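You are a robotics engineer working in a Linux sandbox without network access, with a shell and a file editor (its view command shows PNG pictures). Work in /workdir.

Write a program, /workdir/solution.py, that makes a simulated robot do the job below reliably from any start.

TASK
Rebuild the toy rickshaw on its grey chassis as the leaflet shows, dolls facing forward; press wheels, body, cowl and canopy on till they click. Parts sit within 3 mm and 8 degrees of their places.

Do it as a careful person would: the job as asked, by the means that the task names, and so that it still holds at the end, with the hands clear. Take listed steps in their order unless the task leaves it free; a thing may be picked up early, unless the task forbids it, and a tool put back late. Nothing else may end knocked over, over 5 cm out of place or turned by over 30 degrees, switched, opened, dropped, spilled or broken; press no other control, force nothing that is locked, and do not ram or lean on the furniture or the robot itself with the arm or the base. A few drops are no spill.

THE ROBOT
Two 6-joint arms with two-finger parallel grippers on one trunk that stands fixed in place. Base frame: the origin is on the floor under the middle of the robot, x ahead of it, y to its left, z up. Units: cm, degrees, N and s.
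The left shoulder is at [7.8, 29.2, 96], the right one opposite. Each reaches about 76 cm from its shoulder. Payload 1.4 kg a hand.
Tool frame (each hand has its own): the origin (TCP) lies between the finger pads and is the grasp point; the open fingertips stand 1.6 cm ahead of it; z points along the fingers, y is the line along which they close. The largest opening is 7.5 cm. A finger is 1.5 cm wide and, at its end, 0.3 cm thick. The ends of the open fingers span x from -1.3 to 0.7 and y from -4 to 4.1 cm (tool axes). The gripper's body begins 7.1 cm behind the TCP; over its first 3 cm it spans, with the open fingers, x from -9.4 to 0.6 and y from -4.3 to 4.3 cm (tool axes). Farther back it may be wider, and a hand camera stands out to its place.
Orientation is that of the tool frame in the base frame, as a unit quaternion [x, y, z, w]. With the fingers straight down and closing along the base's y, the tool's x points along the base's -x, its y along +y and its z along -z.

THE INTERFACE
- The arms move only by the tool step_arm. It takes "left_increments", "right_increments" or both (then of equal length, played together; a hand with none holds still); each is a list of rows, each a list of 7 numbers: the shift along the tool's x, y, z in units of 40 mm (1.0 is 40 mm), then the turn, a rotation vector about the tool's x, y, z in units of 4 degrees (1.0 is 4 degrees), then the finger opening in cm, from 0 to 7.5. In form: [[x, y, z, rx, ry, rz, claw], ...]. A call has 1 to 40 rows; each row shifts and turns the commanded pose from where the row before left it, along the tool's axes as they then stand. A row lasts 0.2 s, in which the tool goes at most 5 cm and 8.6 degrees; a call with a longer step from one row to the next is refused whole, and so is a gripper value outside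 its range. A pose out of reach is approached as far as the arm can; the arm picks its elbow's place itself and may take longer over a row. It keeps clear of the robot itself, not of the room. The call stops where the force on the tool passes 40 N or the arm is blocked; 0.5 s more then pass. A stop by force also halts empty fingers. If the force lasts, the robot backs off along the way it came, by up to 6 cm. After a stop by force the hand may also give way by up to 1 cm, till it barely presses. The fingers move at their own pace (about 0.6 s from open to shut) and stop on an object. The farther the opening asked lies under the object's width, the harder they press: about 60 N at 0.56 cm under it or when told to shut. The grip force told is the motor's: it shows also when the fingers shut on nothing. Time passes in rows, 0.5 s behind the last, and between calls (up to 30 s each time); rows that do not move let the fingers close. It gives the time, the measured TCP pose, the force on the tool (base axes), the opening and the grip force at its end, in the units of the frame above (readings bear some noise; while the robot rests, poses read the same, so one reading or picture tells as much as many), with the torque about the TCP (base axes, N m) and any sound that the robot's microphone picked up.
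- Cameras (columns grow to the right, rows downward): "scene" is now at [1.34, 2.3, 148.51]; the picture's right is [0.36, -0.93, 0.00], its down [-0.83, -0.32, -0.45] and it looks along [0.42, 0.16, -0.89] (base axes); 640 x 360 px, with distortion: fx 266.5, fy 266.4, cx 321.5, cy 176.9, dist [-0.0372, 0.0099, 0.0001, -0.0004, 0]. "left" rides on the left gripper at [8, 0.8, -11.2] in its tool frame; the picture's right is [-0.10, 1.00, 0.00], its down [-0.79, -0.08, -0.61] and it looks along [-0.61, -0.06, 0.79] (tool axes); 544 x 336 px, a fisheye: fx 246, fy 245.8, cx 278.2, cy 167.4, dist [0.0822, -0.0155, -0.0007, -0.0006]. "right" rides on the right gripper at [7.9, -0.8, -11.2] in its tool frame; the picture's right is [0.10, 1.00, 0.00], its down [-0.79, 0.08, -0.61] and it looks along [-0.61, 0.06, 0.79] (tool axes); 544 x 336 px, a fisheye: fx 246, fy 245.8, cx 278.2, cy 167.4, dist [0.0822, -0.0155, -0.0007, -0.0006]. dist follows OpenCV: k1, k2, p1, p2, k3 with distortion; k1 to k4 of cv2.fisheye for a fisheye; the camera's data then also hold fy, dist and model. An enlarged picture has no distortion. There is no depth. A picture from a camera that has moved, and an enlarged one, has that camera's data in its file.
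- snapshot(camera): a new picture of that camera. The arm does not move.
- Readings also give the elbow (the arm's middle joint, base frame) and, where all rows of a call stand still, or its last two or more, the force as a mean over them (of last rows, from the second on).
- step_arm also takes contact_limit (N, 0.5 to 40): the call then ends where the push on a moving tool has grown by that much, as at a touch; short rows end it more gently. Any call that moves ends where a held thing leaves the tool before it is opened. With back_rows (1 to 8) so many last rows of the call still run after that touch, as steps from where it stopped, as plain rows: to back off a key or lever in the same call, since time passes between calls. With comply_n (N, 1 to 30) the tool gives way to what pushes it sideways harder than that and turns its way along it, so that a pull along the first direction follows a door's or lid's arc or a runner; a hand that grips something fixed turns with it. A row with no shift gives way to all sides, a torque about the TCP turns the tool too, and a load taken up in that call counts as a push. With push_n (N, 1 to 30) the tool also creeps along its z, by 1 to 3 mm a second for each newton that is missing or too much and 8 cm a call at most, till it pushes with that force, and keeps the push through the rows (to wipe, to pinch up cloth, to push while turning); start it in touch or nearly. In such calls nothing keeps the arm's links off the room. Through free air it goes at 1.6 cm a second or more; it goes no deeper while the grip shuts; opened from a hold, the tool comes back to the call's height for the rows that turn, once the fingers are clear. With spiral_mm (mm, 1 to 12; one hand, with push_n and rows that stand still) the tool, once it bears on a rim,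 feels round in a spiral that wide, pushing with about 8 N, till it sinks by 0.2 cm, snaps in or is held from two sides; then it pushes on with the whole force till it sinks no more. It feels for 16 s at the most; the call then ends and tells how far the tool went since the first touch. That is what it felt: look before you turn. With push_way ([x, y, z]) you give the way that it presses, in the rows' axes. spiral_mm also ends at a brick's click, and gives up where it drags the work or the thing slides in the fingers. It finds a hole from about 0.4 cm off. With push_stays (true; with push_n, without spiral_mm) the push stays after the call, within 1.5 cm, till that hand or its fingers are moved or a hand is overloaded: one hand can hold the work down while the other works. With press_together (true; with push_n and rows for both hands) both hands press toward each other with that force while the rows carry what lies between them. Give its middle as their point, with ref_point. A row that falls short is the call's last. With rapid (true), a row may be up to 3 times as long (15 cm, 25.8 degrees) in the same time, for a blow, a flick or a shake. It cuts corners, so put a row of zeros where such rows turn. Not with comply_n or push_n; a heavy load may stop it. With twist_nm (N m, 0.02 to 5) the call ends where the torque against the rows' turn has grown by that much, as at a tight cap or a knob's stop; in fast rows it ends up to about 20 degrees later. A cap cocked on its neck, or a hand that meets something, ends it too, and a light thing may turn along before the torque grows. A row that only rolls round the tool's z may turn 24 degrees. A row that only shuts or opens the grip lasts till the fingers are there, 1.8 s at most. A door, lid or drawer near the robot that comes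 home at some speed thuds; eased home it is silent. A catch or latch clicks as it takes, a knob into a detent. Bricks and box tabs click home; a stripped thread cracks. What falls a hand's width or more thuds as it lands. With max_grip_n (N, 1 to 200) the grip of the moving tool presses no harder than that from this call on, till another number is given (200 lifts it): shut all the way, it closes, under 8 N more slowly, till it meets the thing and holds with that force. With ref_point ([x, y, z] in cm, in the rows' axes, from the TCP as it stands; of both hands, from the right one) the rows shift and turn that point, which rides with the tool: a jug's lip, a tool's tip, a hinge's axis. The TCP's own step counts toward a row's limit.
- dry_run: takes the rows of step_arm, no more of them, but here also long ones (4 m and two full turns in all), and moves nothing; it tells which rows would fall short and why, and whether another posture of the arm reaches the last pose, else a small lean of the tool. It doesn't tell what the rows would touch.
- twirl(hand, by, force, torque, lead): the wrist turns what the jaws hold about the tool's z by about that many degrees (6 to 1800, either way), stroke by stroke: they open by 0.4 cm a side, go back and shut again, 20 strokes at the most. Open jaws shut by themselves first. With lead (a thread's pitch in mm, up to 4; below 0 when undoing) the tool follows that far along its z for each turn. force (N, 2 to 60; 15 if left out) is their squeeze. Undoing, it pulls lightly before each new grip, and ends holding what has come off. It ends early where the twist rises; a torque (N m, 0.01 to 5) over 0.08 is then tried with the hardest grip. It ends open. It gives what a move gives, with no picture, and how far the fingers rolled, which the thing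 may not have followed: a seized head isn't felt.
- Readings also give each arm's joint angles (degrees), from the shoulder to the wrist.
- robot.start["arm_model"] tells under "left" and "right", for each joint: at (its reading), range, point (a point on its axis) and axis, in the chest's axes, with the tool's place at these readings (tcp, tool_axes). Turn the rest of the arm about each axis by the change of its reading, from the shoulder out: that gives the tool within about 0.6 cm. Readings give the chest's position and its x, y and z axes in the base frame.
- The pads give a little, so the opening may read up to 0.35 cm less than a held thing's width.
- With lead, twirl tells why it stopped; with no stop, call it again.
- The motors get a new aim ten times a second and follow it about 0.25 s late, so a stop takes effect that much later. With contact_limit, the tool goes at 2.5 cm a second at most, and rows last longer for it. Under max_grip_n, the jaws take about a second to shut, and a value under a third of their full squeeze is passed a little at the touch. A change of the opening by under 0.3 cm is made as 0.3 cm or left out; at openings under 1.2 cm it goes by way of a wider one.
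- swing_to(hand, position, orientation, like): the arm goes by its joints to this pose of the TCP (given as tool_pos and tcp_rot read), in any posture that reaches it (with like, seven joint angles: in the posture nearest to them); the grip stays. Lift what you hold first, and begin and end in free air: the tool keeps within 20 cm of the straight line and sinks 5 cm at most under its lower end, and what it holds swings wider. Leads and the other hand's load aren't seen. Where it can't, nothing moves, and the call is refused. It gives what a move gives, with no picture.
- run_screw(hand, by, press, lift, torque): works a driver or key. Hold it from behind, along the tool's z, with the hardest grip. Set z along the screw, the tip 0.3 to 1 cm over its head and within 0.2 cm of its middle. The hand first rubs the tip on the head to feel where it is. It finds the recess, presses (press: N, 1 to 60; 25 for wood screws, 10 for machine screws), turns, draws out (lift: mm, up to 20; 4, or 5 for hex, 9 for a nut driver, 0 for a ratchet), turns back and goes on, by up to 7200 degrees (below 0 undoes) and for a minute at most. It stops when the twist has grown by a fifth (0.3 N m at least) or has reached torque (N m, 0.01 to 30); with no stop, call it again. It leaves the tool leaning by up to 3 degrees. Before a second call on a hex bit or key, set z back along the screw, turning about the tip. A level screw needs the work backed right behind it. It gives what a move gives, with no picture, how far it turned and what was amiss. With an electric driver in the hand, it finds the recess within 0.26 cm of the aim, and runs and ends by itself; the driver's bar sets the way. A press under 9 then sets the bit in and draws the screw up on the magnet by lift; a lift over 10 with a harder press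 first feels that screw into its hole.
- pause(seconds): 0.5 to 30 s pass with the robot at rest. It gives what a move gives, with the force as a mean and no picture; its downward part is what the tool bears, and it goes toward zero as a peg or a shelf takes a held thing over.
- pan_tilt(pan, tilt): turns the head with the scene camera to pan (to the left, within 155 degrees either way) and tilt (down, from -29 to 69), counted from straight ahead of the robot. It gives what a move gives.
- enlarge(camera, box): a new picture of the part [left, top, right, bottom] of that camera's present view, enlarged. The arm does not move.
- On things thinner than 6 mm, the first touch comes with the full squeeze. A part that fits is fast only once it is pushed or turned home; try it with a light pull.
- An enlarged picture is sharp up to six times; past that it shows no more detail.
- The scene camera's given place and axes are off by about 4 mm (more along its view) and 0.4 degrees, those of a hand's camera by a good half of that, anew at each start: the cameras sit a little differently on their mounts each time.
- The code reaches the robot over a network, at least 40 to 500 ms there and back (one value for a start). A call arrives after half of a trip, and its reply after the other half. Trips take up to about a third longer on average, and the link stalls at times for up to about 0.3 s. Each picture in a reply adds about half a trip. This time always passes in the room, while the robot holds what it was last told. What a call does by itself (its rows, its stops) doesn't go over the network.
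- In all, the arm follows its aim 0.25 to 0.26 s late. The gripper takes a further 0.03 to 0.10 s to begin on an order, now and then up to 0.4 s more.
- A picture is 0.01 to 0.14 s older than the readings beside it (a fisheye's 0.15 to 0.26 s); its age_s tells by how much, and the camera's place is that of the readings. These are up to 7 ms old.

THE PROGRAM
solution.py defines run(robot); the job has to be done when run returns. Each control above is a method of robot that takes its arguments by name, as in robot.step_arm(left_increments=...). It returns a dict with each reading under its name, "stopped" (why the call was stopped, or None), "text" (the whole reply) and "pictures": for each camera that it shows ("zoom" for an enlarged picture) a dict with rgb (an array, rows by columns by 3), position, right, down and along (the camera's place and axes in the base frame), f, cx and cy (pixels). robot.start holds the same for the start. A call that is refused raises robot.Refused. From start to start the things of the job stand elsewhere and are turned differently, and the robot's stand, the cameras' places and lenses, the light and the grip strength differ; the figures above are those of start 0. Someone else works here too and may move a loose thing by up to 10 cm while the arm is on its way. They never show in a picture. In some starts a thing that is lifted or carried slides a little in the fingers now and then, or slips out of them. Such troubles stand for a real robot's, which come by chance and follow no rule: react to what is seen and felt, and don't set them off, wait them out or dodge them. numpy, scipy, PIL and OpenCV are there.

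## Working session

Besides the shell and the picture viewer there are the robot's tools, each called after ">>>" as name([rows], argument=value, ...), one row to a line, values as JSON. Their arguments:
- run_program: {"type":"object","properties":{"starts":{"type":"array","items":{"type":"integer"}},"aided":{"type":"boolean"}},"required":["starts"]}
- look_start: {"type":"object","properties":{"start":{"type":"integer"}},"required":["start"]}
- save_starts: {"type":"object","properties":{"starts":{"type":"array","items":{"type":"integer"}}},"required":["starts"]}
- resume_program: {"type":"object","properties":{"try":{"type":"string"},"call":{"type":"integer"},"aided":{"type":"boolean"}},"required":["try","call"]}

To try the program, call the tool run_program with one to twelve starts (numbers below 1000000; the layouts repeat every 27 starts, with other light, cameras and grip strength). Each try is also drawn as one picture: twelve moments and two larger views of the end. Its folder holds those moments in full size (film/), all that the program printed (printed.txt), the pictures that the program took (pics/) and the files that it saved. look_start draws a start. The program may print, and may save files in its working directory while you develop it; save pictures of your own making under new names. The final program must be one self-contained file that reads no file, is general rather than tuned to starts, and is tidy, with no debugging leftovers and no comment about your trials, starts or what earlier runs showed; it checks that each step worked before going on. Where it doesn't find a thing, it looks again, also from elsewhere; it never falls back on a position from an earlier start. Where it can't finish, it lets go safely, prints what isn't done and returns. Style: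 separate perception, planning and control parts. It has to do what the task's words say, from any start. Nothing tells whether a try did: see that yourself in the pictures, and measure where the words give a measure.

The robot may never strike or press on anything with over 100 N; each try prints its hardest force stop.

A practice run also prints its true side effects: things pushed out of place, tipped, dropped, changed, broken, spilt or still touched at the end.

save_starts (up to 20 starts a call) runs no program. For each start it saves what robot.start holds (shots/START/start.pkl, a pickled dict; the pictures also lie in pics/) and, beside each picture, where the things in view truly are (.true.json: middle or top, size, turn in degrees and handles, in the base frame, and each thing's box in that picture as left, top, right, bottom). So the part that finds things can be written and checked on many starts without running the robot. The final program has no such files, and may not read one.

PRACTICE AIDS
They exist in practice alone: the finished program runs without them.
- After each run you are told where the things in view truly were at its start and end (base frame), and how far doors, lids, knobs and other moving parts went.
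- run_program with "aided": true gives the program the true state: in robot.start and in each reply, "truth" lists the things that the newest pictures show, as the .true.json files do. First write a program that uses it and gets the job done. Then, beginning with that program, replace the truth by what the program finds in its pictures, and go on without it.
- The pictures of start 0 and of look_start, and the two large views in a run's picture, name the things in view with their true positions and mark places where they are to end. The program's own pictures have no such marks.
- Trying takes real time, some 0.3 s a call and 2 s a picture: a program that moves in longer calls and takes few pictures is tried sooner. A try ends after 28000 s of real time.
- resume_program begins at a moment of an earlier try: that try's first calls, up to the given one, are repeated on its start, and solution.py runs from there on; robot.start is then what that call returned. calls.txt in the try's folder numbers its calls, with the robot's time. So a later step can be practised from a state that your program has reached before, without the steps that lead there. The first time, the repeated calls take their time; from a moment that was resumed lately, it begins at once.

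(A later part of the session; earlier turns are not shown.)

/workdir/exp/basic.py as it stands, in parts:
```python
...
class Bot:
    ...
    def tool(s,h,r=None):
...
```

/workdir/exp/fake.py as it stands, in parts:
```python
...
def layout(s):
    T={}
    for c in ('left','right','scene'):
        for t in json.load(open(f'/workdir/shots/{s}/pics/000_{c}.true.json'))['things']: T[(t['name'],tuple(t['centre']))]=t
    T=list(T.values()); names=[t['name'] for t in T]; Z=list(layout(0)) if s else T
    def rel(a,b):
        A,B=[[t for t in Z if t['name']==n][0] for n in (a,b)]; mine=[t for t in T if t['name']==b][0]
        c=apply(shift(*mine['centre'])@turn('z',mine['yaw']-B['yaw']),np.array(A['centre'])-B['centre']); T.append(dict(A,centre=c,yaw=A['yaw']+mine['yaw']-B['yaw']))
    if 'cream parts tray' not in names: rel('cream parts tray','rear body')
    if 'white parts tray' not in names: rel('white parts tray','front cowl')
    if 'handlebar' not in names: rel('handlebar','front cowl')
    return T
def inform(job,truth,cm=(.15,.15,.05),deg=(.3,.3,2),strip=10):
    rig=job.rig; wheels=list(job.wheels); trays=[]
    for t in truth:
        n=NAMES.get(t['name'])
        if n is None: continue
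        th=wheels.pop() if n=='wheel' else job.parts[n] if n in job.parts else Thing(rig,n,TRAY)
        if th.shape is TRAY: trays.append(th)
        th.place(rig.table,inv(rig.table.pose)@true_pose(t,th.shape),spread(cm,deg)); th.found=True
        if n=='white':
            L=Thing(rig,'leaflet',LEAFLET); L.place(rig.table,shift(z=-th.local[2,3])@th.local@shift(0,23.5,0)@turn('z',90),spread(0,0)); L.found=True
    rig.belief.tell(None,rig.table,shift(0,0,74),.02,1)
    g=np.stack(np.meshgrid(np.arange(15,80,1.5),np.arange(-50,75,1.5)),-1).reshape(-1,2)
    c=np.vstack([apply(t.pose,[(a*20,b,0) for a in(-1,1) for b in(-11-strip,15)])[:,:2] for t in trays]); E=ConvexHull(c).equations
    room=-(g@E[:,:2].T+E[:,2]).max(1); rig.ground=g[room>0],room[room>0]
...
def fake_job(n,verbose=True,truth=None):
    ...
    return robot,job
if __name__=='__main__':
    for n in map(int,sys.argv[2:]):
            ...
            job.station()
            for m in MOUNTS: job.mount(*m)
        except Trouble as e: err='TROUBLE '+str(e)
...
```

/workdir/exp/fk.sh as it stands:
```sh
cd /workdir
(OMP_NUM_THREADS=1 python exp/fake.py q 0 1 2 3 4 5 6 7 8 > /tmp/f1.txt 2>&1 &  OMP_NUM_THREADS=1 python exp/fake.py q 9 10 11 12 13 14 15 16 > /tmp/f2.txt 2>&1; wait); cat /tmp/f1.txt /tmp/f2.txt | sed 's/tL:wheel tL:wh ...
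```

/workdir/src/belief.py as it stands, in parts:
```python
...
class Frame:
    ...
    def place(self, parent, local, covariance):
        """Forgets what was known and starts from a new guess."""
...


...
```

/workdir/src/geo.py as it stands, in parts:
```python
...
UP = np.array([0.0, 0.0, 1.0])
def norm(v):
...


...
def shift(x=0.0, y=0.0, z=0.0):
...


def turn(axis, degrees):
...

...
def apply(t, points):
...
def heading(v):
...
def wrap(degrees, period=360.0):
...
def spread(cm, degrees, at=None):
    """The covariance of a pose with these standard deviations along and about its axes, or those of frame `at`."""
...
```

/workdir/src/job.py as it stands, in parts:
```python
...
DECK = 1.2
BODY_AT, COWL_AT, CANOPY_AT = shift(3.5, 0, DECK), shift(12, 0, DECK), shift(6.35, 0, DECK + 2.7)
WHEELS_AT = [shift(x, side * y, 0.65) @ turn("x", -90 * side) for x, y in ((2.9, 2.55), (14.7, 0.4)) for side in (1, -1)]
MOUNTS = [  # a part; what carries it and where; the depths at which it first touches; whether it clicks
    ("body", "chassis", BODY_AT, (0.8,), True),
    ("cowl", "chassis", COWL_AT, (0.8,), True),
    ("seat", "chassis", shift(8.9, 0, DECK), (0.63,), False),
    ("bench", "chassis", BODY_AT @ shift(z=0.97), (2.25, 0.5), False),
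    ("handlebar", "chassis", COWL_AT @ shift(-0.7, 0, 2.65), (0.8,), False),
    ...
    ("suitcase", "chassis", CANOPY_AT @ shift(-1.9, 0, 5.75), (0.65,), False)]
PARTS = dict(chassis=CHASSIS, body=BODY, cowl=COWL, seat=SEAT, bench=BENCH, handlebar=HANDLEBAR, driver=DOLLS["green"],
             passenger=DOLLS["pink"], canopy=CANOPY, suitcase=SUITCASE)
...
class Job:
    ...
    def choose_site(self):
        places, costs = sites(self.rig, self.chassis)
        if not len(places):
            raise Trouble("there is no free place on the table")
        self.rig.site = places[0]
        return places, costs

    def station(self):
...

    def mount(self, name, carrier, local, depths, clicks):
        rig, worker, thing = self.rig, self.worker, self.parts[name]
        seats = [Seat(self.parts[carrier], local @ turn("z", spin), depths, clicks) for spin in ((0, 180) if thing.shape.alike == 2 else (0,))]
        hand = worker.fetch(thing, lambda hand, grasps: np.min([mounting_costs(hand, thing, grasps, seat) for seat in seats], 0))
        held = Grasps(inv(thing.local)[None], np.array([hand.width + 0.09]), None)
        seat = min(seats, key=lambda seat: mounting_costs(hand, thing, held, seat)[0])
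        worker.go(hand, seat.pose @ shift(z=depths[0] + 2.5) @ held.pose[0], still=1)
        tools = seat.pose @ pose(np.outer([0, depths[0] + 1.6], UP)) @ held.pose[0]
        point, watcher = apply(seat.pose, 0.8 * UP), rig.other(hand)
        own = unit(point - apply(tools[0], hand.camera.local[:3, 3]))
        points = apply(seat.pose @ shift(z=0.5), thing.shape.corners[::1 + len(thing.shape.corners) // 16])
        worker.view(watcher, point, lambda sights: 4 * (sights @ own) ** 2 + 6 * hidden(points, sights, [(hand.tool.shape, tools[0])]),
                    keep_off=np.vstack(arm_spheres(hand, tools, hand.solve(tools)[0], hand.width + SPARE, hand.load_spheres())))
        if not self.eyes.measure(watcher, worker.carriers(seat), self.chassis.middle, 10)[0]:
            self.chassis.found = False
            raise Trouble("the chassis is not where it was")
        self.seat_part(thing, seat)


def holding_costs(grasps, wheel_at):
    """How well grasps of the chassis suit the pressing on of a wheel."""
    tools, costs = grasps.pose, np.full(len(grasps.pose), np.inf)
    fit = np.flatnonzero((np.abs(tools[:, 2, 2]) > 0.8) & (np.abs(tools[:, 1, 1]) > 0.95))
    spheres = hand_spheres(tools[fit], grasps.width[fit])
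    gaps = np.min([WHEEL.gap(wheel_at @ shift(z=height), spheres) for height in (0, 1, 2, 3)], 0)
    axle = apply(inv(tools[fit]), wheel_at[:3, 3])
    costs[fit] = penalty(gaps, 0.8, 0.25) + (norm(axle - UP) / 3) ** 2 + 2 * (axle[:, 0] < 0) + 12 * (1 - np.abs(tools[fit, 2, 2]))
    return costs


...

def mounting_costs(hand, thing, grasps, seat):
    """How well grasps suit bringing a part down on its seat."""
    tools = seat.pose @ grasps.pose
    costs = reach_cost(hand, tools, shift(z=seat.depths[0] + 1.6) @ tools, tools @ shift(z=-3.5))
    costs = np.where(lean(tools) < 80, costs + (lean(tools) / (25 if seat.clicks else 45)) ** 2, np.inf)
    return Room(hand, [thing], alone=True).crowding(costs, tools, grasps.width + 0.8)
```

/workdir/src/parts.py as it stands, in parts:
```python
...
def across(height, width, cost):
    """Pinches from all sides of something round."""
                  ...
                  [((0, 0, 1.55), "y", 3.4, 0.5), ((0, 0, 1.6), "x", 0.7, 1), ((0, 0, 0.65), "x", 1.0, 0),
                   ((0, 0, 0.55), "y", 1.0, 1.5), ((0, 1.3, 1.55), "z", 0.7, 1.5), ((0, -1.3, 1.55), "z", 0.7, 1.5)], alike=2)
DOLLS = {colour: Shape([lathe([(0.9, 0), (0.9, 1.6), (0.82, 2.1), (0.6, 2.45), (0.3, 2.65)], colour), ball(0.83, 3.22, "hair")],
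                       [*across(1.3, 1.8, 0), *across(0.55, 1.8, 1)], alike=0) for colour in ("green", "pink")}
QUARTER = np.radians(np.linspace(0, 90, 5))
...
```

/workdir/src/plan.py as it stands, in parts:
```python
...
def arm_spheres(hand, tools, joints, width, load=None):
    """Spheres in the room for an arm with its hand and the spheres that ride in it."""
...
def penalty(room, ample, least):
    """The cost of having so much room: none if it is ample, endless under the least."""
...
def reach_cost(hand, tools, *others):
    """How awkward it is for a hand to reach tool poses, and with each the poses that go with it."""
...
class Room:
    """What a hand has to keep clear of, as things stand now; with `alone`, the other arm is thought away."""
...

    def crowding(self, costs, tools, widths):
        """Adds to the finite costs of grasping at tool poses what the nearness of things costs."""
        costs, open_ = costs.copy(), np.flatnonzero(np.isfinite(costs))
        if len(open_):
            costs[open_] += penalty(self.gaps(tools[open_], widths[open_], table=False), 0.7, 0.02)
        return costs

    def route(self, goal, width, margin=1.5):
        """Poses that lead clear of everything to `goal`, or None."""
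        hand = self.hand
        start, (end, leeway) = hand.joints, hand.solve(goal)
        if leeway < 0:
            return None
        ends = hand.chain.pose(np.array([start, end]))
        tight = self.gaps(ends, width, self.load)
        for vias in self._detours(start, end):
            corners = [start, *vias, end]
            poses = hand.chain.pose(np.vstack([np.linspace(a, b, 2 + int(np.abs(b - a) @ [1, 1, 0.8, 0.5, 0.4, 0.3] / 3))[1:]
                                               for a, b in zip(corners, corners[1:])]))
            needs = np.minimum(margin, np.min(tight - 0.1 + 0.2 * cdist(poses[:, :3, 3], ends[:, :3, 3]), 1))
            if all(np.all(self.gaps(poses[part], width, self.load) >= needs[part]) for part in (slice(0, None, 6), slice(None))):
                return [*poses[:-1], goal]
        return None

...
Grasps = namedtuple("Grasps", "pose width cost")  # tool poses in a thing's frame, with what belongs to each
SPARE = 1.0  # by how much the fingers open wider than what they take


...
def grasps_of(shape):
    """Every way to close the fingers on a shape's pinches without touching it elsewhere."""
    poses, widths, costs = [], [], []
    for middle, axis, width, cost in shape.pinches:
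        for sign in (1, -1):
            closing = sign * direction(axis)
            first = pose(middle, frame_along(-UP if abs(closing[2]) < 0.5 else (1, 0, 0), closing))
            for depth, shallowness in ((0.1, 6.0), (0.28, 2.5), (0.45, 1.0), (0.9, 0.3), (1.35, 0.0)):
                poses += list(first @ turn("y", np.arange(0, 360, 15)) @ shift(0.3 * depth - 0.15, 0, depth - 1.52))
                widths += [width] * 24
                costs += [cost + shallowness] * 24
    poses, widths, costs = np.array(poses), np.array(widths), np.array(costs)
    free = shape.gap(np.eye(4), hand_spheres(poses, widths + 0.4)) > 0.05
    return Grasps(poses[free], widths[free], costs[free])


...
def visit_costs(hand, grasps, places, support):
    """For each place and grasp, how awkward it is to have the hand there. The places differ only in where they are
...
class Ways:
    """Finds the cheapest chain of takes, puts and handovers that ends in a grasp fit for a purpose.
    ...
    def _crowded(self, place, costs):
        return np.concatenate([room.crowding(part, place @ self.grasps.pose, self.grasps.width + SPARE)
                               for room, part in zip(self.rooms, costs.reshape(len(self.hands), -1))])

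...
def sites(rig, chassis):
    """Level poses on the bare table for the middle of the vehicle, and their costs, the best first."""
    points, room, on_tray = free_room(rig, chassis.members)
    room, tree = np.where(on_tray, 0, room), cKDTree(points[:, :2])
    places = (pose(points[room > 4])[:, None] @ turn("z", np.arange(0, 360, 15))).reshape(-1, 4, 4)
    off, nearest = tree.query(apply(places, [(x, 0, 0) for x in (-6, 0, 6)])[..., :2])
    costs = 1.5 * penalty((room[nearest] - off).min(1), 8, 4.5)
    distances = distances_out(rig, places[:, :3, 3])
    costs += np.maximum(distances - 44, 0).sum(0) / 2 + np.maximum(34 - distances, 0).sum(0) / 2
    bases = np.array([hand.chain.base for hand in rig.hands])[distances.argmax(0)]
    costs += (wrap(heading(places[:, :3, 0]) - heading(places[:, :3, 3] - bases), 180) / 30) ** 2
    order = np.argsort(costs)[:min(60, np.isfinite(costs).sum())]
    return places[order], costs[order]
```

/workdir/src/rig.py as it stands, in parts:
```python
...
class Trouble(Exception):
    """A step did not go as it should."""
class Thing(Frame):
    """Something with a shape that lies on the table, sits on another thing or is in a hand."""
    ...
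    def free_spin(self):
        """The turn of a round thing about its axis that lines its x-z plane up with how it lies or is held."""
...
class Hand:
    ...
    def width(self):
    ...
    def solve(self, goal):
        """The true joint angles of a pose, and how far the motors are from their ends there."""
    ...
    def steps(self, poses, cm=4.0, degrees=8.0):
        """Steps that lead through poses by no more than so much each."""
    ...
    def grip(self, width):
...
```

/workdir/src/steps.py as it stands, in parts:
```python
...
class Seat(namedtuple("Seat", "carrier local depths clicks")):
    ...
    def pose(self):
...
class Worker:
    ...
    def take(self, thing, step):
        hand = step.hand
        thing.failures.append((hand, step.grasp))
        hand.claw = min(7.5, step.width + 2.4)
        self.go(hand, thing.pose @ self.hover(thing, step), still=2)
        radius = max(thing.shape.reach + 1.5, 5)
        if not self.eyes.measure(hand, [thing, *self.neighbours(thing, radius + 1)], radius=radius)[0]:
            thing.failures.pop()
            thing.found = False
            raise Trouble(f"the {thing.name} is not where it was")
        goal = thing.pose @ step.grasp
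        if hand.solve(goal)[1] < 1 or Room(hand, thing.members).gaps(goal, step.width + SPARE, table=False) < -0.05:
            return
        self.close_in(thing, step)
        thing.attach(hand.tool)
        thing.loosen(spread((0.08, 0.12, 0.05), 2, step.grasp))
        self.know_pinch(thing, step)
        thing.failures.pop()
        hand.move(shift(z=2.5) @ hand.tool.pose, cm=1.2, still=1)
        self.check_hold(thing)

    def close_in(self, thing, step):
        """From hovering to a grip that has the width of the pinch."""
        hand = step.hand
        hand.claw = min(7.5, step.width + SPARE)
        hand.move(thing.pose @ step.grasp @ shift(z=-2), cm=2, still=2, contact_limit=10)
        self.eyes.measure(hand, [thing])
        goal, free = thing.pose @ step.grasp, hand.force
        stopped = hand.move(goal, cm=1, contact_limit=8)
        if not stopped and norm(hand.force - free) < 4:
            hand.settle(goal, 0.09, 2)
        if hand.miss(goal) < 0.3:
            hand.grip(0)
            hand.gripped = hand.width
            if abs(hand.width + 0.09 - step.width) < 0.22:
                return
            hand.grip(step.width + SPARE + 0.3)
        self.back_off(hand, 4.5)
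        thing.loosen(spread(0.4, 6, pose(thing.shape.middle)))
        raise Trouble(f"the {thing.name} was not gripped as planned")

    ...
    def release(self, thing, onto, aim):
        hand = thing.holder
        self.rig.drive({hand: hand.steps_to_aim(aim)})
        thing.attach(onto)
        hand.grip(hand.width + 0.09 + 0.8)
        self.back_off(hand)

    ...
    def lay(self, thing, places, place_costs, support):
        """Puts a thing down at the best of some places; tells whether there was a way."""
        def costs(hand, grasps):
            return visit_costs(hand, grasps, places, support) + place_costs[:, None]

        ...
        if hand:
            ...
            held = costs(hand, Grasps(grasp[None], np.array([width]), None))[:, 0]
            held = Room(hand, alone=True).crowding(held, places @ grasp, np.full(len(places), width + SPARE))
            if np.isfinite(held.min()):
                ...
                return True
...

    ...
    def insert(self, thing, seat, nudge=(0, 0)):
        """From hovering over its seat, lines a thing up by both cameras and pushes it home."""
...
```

View /tmp/a.png

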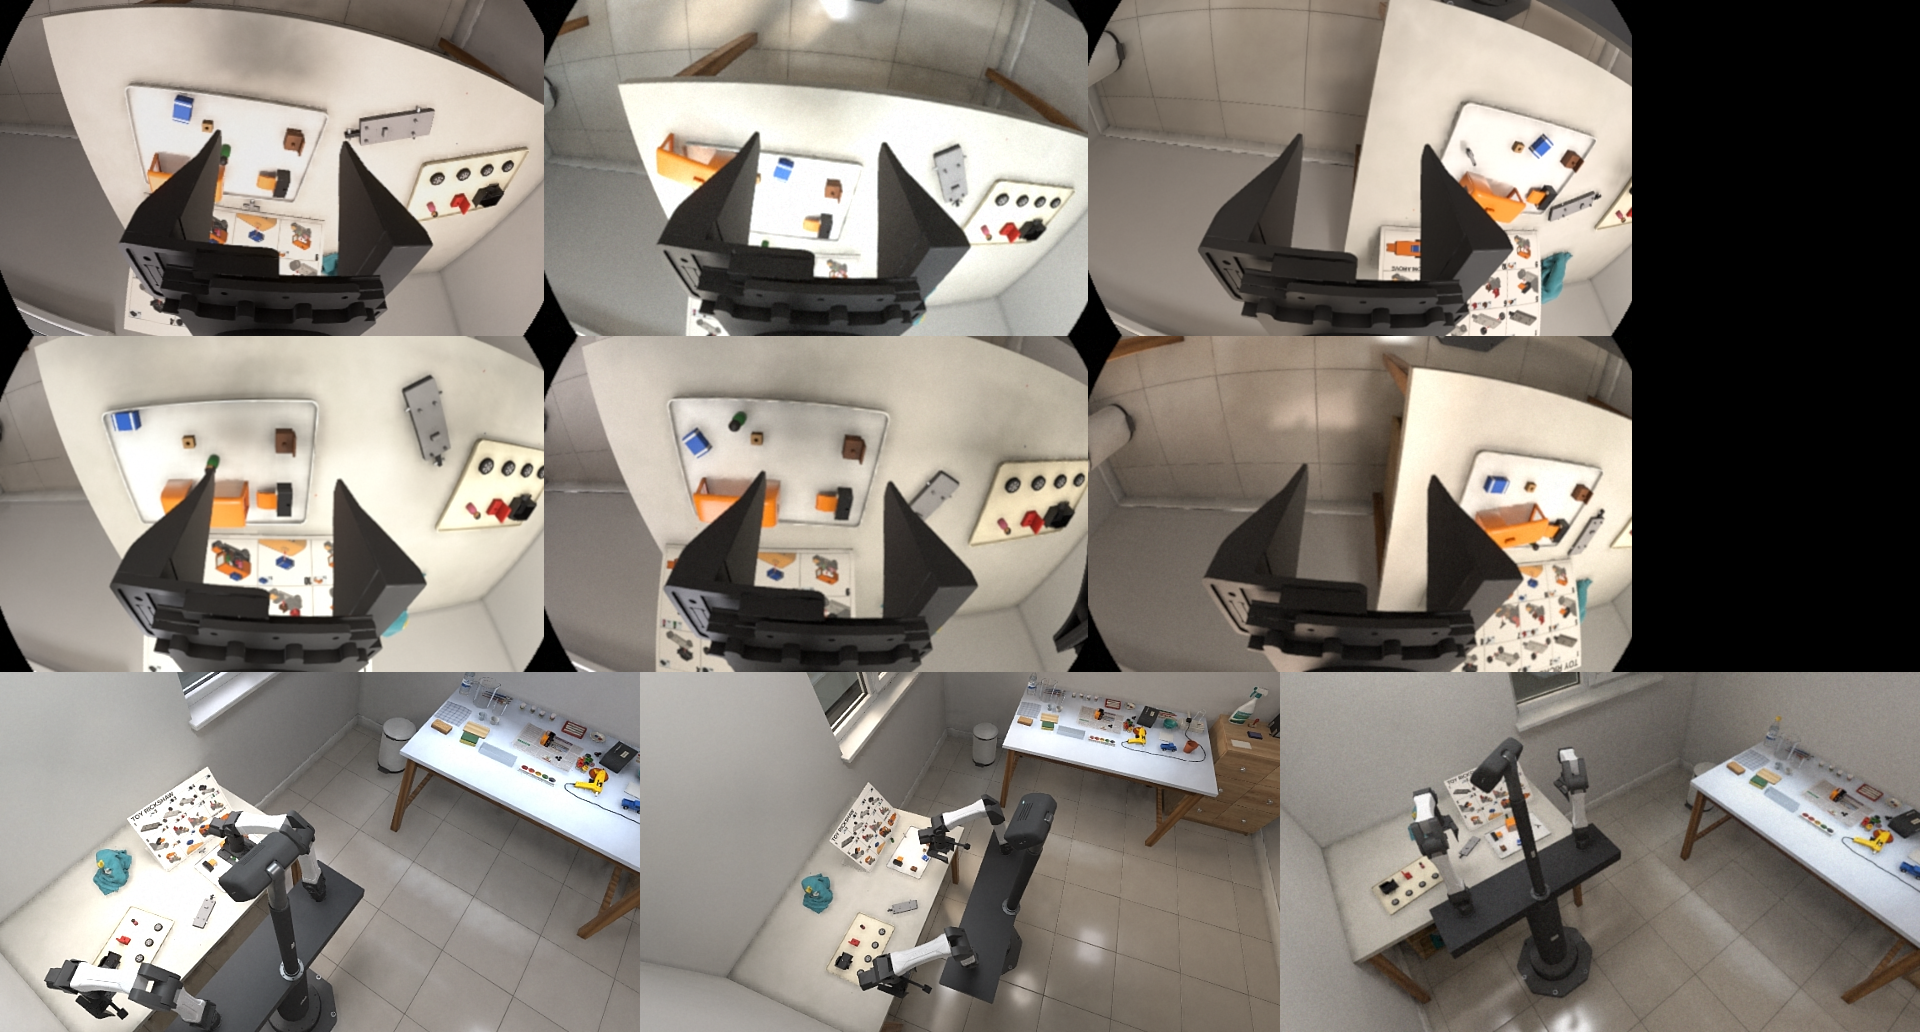

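```bash
cd /workdir; python - <<'E'
p='exp/fake.py'; s=open(p).read()
s=s.replace('''        if n=='white':
            L=Thing(rig,'leaflet',LEAFLET); L.place(rig.table,shift(z=-th.local[2,3])@th.local@shift(0,23.5,0)@turn('z',90),spread(0,0)); L.found=True
''','''        if n=='white': white=th
    back=max(23.8,*[apply(inv(white.pose),p.middle)[1]+9.65+2 for p in job.parts.values() if p.found and abs(apply(inv(white.pose),p.middle)[0])<18])
    L=Thing(rig,'leaflet',LEAFLET); L.place(rig.table,shift(z=-white.local[2,3])@white.local@shift(0,back,0)@turn('z',90),spread(0,0)); L.found=True
    for t in truth:
        if 'leaflet' in t['name']: L.place(rig.table,shift(*t['centre'][:2],0)@turn('z',t['yaw']+90),spread(0,0))
''')
s=s.replace("if __name__=='__main__':",'''def why(job,th):
    rig=job.rig; G=grasps_of(th.shape); G=G._replace(pose=th.free_spin()@G.pose)
    for h in rig.hands:
        c=visit_costs(h,G,th.pose[None],th.support)[0]; ok=np.flatnonzero(np.isfinite(c)); print(' ',h.side,'reachable',len(ok),'of',len(c))
        if not len(ok): continue
        tools=th.pose@G.pose[ok]; sp=arm_spheres(h,tools,h.solve(tools)[0],G.width[ok]+SPARE)
        gaps={o.name:o.shape.gap(o.pose,sp) for o in rig.things if o.found and o is not th}; m=np.min(list(gaps.values()),0)
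        for i in np.argsort(-m)[:6]: print('    w',G.width[ok[i]],'z',tools[i,:3,2],'x',tools[i,:3,0],f'c {c[ok[i]]+G.cost[ok[i]]:.1f}',{k:round(float(v[i]),2) for k,v in gaps.items() if v[i]<.7})
if __name__=='__main__':''')
open(p,'w').write(s)
E
cat > /tmp/d1.py <<'E'
import sys; sys.path.insert(0,'/workdir/exp')
from fake import *
for n,name in ((1,'handlebar'),(3,'driver'),(4,'driver'),(6,'handlebar'),(11,'handlebar'),(12,'suitcase')):
    robot,job=fake_job(n); job.choose_site()
    for k in ('cowl','seat'): job.parts[k].found=False
    print(n,name,job.parts[name].middle); why(job,job.parts[name])
E
OMP_NUM_THREADS=1 python /tmp/d1.py
```

```text
1 handlebar [ 66.3 -20.1  74.5]
  left reachable 0 of 806
  right reachable 2 of 806
    w 0.7 z [ 0.5  -0.02 -0.87] x [-0.87  0.03 -0.5 ] c 8.1 {'white': -0.03}
    w 0.7 z [ 0.71 -0.02 -0.71] x [-0.71  0.02 -0.71] c 8.8 {'canopy': -0.12, 'white': -0.39}
3 driver [ 72.4 -21.3  76. ]
  left reachable 0 of 2880
  right reachable 5 of 2880
    w 1.8 z [ 0.71  0.04 -0.71] x [-0.71 -0.04 -0.71] c 8.4 {}
    w 1.8 z [ 0.71  0.04 -0.71] x [-0.71 -0.04 -0.71] c 5.1 {}
    w 1.8 z [ 0.71  0.04 -0.71] x [-0.71 -0.04 -0.71] c 3.8 {}
    w 1.8 z [ 0.71  0.04 -0.71] x [-0.71 -0.04 -0.71] c 3.9 {'white': 0.62}
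    w 1.8 z [ 0.71  0.04 -0.71] x [-0.71 -0.04 -0.71] c 9.3 {'white': 0.6}
4 driver [ 57.6 -12.6  76. ]
  left reachable 5 of 2880
    w 1.8 z [ 0.58 -0.41 -0.71] x [-0.58  0.41 -0.71] c 8.2 {'canopy': -0.54}
    w 1.8 z [ 0.58 -0.41 -0.71] x [-0.58  0.41 -0.71] c 4.9 {'canopy': -0.63}
    w 1.8 z [ 0.58 -0.41 -0.71] x [-0.58  0.41 -0.71] c 3.6 {'canopy': -0.71}
    w 1.8 z [ 0.58 -0.41 -0.71] x [-0.58  0.41 -0.71] c 3.5 {'canopy': -0.77, 'white': 0.62}
    w 1.8 z [ 0.58 -0.41 -0.71] x [-0.58  0.41 -0.71] c 9.1 {'canopy': -1.08, 'white': 0.6}
  right reachable 80 of 2880
    w 1.8 z [ 0.5  -0.04 -0.87] x [-0.86  0.08 -0.5 ] c 6.6 {}
    w 1.8 z [ 0.5  -0.04 -0.87] x [-0.86  0.08 -0.5 ] c 3.1 {}
    w 1.8 z [ 0.5  -0.04 -0.87] x [-0.86  0.08 -0.5 ] c 1.6 {'canopy': 0.6}
    w 1.8 z [ 0.41 -0.29 -0.87] x [-0.71  0.5  -0.5 ] c 6.6 {'leaflet': 0.38}
    w 1.8 z [ 0.41 -0.29 -0.87] x [-0.71  0.5  -0.5 ] c 3.1 {'leaflet': 0.28}
    w 1.8 z [ 0.5  -0.04 -0.87] x [-0.86  0.08 -0.5 ] c 7.6 {'canopy': 0.21}
6 handlebar [ 55.5 -26.   74.5]
  left reachable 0 of 806
  right reachable 28 of 806
    w 0.7 z [ 0.5  -0.   -0.87] x [-0.87 -0.   -0.5 ] c 8.1 {'canopy': -0.04, 'white': -0.38}
    w 0.7 z [ 0.26 -0.   -0.97] x [-0.97 -0.   -0.26] c 7.6 {'white': -0.33, 'leaflet': -0.56}
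    w 0.7 z [ 0.26 -0.   -0.97] x [-0.97 -0.   -0.26] c 4.1 {'white': -0.33, 'leaflet': -0.61}
    w 1.0 z [ 0. -0. -1.] x [ 0. -1. -0.] c 7.5 {'white': -0.0, 'leaflet': -0.97}
    w 3.4 z [ 0. -0. -1.] x [ 0. -1. -0.] c 6.5 {'white': -0.06, 'leaflet': -0.99}
    w 3.4 z [ 0.   -0.26 -0.97] x [-0.    0.97 -0.26] c 6.6 {'white': -0.15, 'leaflet': -1.02}
11 handlebar [ 57.1 -30.1  75.3]
  left reachable 0 of 806
  right reachable 73 of 806
    w 0.7 z [ 0.24 -0.66 -0.71] x [-0.24  0.66 -0.71] c 8.3 {}
    w 3.4 z [ 0.47  0.17 -0.87] x [-0.81 -0.3  -0.5 ] c 7.1 {}
    w 0.7 z [ 0.24 -0.66 -0.71] x [-0.24  0.66 -0.71] c 4.8 {}
    w 3.4 z [ 0.47  0.17 -0.87] x [-0.81 -0.3  -0.5 ] c 3.6 {}
    w 3.4 z [ 0.47  0.17 -0.87] x [-0.81 -0.3  -0.5 ] c 2.1 {}
    w 3.4 z [ 0.47  0.17 -0.87] x [-0.81 -0.3  -0.5 ] c 1.4 {'canopy': 0.66}
12 suitcase [ 39.5 -30.   75.2]
  left reachable 0 of 720
  right reachable 48 of 720
    w 3.8 z [ 0.02 -0.71 -0.71] x [-0.02  0.71 -0.71] c 11.1 {'white': -0.2}
    w 3.8 z [ 0.02 -0.5  -0.87] x [-0.03  0.87 -0.5 ] c 7.0 {'white': -0.2}
    w 3.8 z [ 0.01 -0.26 -0.97] x [-0.03  0.97 -0.26] c 6.4 {'white': -0.2}
    w 3.8 z [ 0.02 -0.5  -0.87] x [ 0.03 -0.87  0.5 ] c 6.9 {'white': -0.21}
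    w 3.8 z [ 0.02 -0.71 -0.71] x [-0.02  0.71 -0.71] c 7.5 {'white': -0.21}
    w 3.8 z [ 0.02 -0.5  -0.87] x [-0.03  0.87 -0.5 ] c 3.5 {'white': -0.21}
```

```bash
cd /workdir; python - <<'E'
p='src/plan.py'; s=open(p).read()
s=s.replace('''            for depth, shallowness in ((0.1, 6.0), (0.28, 2.5), (0.45, 1.0), (0.9, 0.3), (1.35, 0.0)):
                poses += list(first @ turn("y", np.arange(0, 360, 15)) @ shift(0.3 * depth - 0.15, 0, depth - 1.52))
                widths += [width] * 24
                costs += [cost + shallowness] * 24
''','''            for x, z, shallowness in PAD_POINTS:
                poses += list(first @ turn("y", np.arange(0, 360, 10)) @ shift(-x, 0, -z))
                widths += [width] * 36
                costs += [cost + shallowness] * 36
''')
s=s.replace('''SPARE = 1.0  # by how much the fingers open wider than what they take
''','''SPARE, TIGHT = 1.0, 0.45  # by how much the fingers open wider than what they take, with room and without
PAD_POINTS = [(0.25, 1.34, 5.0), (0.27, 1.22, 2.0), (-0.1, 1.22, 2.5), (0, 1.05, 1.0), (-0.12, 0.62, 0.3), (-0.25, 0.17, 0.0)]
''')
a=s.index("    def crowding(self"); b=s.index("    def route(self")
s=s[:a]+'''    def crowding(self, costs, tools, widths):
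        """Adds to the finite costs of grasping at tool poses what the nearness of things costs."""
        costs, open_ = costs.copy(), np.flatnonzero(np.isfinite(costs))
        if len(open_):
            added = penalty(self.gaps(tools[open_], widths[open_] + SPARE, table=False), 0.7, 0.02)
            tight = open_[added > 3]
            if len(tight):
                added[added > 3] = 3 + penalty(self.gaps(tools[tight], widths[tight] + TIGHT, table=False), 0.7, -0.03)
            costs[open_] += added
        return costs

    def opening(self, tool, width):
        """How wide the fingers may open about something of this width."""
        return min(7.5, width + np.clip(SPARE + 2 * self.gaps(tool, width + SPARE, table=False) - 0.4, TIGHT, SPARE))

'''+s[b:]
s=s.replace("room.crowding(part, place @ self.grasps.pose, self.grasps.width + SPARE)","room.crowding(part, place @ self.grasps.pose, self.grasps.width)")
s=s.replace('''    bases = np.array([hand.chain.base for hand in rig.hands])[distances.argmax(0)]
    costs += (wrap(heading(places[:, :3, 0]) - heading(places[:, :3, 3] - bases), 180) / 30) ** 2
    order = np.argsort(costs)[:min(60, np.isfinite(costs).sum())]
    return places[order], costs[order]
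''','''    headings = len(places) // (room > 4).sum()
    best = np.argsort(costs.reshape(-1, headings), 0)[:8] * headings + np.arange(headings)
    best = best[np.isfinite(costs[best])]
    return places[best], costs[best]
''')
s=s.replace('"""Level poses on the bare table for the middle of the vehicle, and their costs, the best first."""','"""Level poses on the bare table for the middle of the vehicle, some for each heading, and their costs."""')
s=s.replace('''    costs += np.maximum(distances - 44, 0).sum(0) / 2 + np.maximum(34 - distances, 0).sum(0) / 2
''','''    costs += np.maximum(distances - 46, 0).sum(0) / 2 + np.maximum(34 - distances, 0).sum(0) / 2
''').replace("costs = 1.5 * penalty((room[nearest] - off).min(1), 8, 4.5)","costs = 2.5 * penalty((room[nearest] - off).min(1), 10, 4.5)")
open(p,'w').write(s)
p='src/steps.py'; s=open(p).read()
s=s.replace("Room(hand, thing.members).gaps(goal, step.width + SPARE, table=False) < -0.05","Room(hand, thing.members).gaps(goal, step.width + TIGHT, table=False) < -0.1")
s=s.replace("        hand.claw = min(7.5, step.width + SPARE)\n","        hand.claw = opening = Room(hand, thing.members, alone=True).opening(thing.pose @ step.grasp, step.width)\n")
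s=s.replace("            hand.grip(step.width + SPARE + 0.3)\n","            hand.grip(opening)\n")
s=s.replace("np.full(len(places), width + SPARE))","np.full(len(places), width))")
s=s.replace("        hand.grip(hand.width + 0.09 + 0.8)\n","        hand.grip(Room(hand, thing.members, alone=True).opening(hand.tool.pose, hand.width + 0.09))\n")
open(p,'w').write(s)
p='src/job.py'; s=open(p).read()
s=s.replace("tools, grasps.width + 0.8)","tools, grasps.width)")
s=s.replace("(norm(axle - UP) / 3) ** 2 + 2 * (axle[:, 0] < 0)","2 * penalty(-norm(axle - UP), -2, -4.5) + 2 * (axle[:, 0] < 0)")
s=s.replace('''        places, costs = sites(self.rig, self.chassis)
        if not len(places):
            raise Trouble("there is no free place on the table")
        self.rig.site = places[0]
        return places, costs
''','''        """Ranks the places for the vehicle, also by how many parts can be brought there without a new grasp."""
        places, costs = sites(self.rig, self.chassis)
        if not len(places):
            raise Trouble("there is no free place on the table")
        for name, (carrier, local, _, _) in MOUNTS.items():
            thing = self.parts[name]
            if thing.found and thing.parent is self.rig.table and thing.shape.alike:
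                seats = places @ shift(-7.5, 0, 1.05) @ local @ turn("z", np.arange(0, 360, 360 / thing.shape.alike))[:, None]
                costs = costs + carrying_costs(self.rig, thing, seats).min(0)
        order = np.argsort(costs)[:60]
        self.rig.site = places[order[0]]
        return places[order], costs[order]
''')
a=s.index("MOUNTS = ["); b=s.index("PARTS = dict")
s=s[:a]+'''MOUNTS = dict(  # what carries a part and where; the depths at which it first touches; whether it clicks
    body=("chassis", BODY_AT, (0.8,), True),
    cowl=("chassis", COWL_AT, (0.8,), True),
    seat=("chassis", shift(8.9, 0, DECK), (0.63,), False),
    bench=("chassis", BODY_AT @ shift(z=0.97), (2.25, 0.5), False),
    handlebar=("chassis", COWL_AT @ shift(-0.7, 0, 2.65), (0.8,), False),
    driver=("seat", shift(z=1.98), (0.78,), False),
    passenger=("bench", shift(z=1.1), (0.78,), False),
    canopy=("chassis", CANOPY_AT, (0.5,), True),
    suitcase=("chassis", CANOPY_AT @ shift(-1.9, 0, 5.75), (0.65,), False))
'''+s[b:]
s=s.replace('''    def mount(self, name, carrier, local, depths, clicks):
        rig, worker, thing = self.rig, self.worker, self.parts[name]
''','''    def mount(self, name):
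        rig, worker, thing = self.rig, self.worker, self.parts[name]
        carrier, local, depths, clicks = MOUNTS[name]
''')
s=s.replace('''def mounting_costs(''','''def carrying_costs(rig, thing, seats):
    """What it costs, beyond the cheapest grasp, to bring a thing straight from where it lies to each seat."""
    grasps, totals, least = grasps_of(thing.shape), [], np.inf
    for hand in rig.hands:
        costs = visit_costs(hand, grasps, thing.pose[None], thing.support)[0] + grasps.cost
        best = np.argsort(costs)[:40]
        tools = seats[..., None, :, :] @ grasps.pose[best]
        totals.append((costs[best] + reach_cost(hand, tools, shift(z=3) @ tools, tools @ shift(z=-3.5))).min(-1))
        least = min(least, costs.min())
    return np.minimum(np.min(totals, 0) - least, Ways.PUT) if np.isfinite(least) else np.zeros(seats.shape[:-2])


def mounting_costs(''')
open(p,'w').write(s)
p='src/parts.py'; s=open(p).read()
s=s.replace("[*across(1.3, 1.8, 0), *across(0.55, 1.8, 1)]","across(1.2, 1.8, 0)")
s=s.replace('((0, 1.3, 1.55), "z", 0.7, 1.5), ((0, -1.3, 1.55), "z", 0.7, 1.5)]','((0, 0, 0.55), "z", 2.7, 3),\n                   *(((0, y, 1.55), "z", 0.7, abs(y)) for y in (-1.5, -1.15, 1.15, 1.5))]')
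open(p,'w').write(s)
p='exp/fake.py'; s=open(p).read()
s=s.replace("job.mount(*m)","job.mount(m)")
s=s.replace("    if 'handlebar' not in names","""    if names.count('rickshaw wheel')<4:
        T=[t for t in T if t['name']!='rickshaw wheel']; B=[t for t in Z if t['name']=='rear body'][0]; mine=[t for t in T if t['name']=='rear body'][0]
        for A in Z:
            if A['name']=='rickshaw wheel': T.append(dict(A,centre=apply(shift(*mine['centre'])@turn('z',mine['yaw']-B['yaw']),np.array(A['centre'])-B['centre'])))
    if 'handlebar' not in names""")
open(p,'w').write(s)
E
time bash exp/fk.sh
```

```text
0 [36. 13.] -180 cpu 35 sim 447 calls 276 pics 157 tR:ch tL:wheel tL:wheel pR:ch tL:ch pL:ch tR:ch tL:wheel tL:wheel pR:ch tL:body tR:cowl tR:seat tL:bench tR:hb hL:hb tR:drv pR:drv tR:drv tL:pas tR:can tR:su 
1 [39.  4.] -90 cpu 34 sim 414 calls 272 pics 157 tR:ch tL:wheel tL:wheel pR:ch tR:ch tL:wheel tL:wheel pR:ch tL:body tR:cowl tR:seat tL:bench tR:hb hL:hb tR:drv pR:drv tR:drv tL:pas pL:pas tL:pas tR:can tR:su 
2 [42. 16.] -156 cpu 15 sim 183 calls 105 pics 59 tL:ch pL:ch tR:ch tL:wheel tL:wheel hL:ch pL:ch tR:ch tL:wheel tL:wheel hL:ch TROUBLE the left hand has no free way
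3 [45. 10.] -90 cpu 15 sim 298 calls 191 pics 107 tR:ch tL:wheel tL:wheel pR:ch tL:ch pL:ch tR:ch tL:wheel tL:wheel pR:ch tL:body tR:cowl tR:seat tL:bench tR:hb TROUBLE no grasp of the drv will do
4 [37.5 13. ] -180 cpu 26 sim 441 calls 286 pics 157 tL:ch pL:ch tR:ch tL:wheel tL:wheel pR:ch tL:ch pL:ch tR:ch tL:wheel tL:wheel pR:ch tL:body tR:cowl tR:seat tL:bench tR:hb tR:drv pR:drv tL:drv tL:pas tL:can tL:su 
5 [39. 16.] -90 cpu 33 sim 447 calls 277 pics 157 tR:ch tL:wheel tL:wheel pR:ch tL:ch pL:ch tR:ch tL:wheel tL:wheel pR:ch tL:body tL:cowl tL:seat tL:bench tR:hb hL:hb tR:drv tL:pas pL:pas tL:pas tR:can tL:su 
6 [36.   5.5] -180 cpu 25 sim 388 calls 243 pics 147 tR:ch tL:wheel tL:wheel pR:ch tR:ch tL:wheel tL:wheel pR:ch tL:body tR:cowl tR:seat tL:bench tR:hb hL:hb tR:drv tL:pas tR:can tR:su 
7 [42.   5.5] 150 cpu 22 sim 408 calls 251 pics 147 tR:ch tL:wheel tL:wheel pR:ch tR:ch tL:wheel tL:wheel pR:ch tL:body tR:cowl tR:seat tL:bench tR:hb tR:drv pR:drv tL:drv tL:pas tR:can tR:su 
8 [42.  11.5] -161 cpu 13 sim 173 calls 106 pics 59 tL:ch pL:ch tR:ch tL:wheel tL:wheel hL:ch pL:ch tR:ch tL:wheel tL:wheel hL:ch TROUBLE the left hand has no free wayexp/fk.sh: line 2:  3426 Killed                     OMP_NUM_THREADS=1 python exp/fake.py q 9 10 11 12 13 14 15 16 > /tmp/f2.txt 2>&1

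real	3m39.544s
user	3m12.247s
sys	0m37.125s
```

```bash
cd /workdir; free -m; cat /sys/fs/cgroup/memory.max; OMP_NUM_THREADS=1 /usr/bin/time -v python exp/fake.py v 0 2>&1 | egrep -v "^\s+(User|System|Percent|Elapsed|Average|Major|Minor|Vol|Invol|Swaps|File|Socket|Signals|Page|Exit|Command)"; OMP_NUM_THREADS=1 python exp/fake.py v 2
```

```text
               total        used        free      shared  buff/cache   available
Mem:            3984         335        3673          13         194        3649
Swap:              0           0           0
bash: line 181: /usr/bin/time: No such file or directory
   take chassis left w 5.0 at [7.21 0.   0.65] z [-0.17  0.   -0.98] x [ 0.98  0.   -0.17] 
   put chassis left w 5.0 at [7.21 0.   0.65] z [-0.17 -0.   -0.98] x [ 0.98  0.   -0.17] [36.69 13.9  74.  ]
   take chassis right w 5.0 at [6.12 0.   0.93] z [ 0.5   0.   -0.87] x [-0.87  0.   -0.5 ] 
   take wheel left w 3.4 at [0.   0.27 0.77] z [ 0.  0. -1.] x [ 0. -1.  0.] 
   take wheel left w 3.4 at [0.   0.27 0.77] z [ 0.  0. -1.] x [ 0. -1.  0.] 
   hand_over chassis left w 5.0 at [10.45  0.    1.43] z [0. 0. 1.] x [ 1.  0. -0.] [ 44.09   6.97 103.6 ]
   put chassis left w 5.0 at [10.45 -0.    1.43] z [-0. -0.  1.] x [ 1. -0. -0.] [44.29 27.07 76.46]
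   take chassis right w 5.0 at [11.62  0.    0.55] z [-0.34  0.    0.94] x [0.94 0.   0.34] 
   take wheel left w 3.4 at [0.   0.27 0.77] z [ 0.  0. -1.] x [ 0. -1.  0.] 
   take wheel left w 3.4 at [0.23 0.13 0.77] z [ 0.  0. -1.] x [-0.87 -0.5   0.  ] 
   hand_over chassis left w 5.0 at [ 7.3   0.   -0.26] z [-0.17  0.   -0.98] x [ 0.98  0.   -0.17] [48.7  15.67 88.69]
2 [42. 16.] -156 cpu 14 sim 183 calls 105 pics 59 tL:chassis pL:chassis tR:chassis tL:wheel tL:wheel hL:chassis pL:chassis tR:chassis tL:wheel tL:wheel hL:chassis TROUBLE the left hand has no free waycat: /sys/fs/cgroup/memory.max: No such file or directory
```

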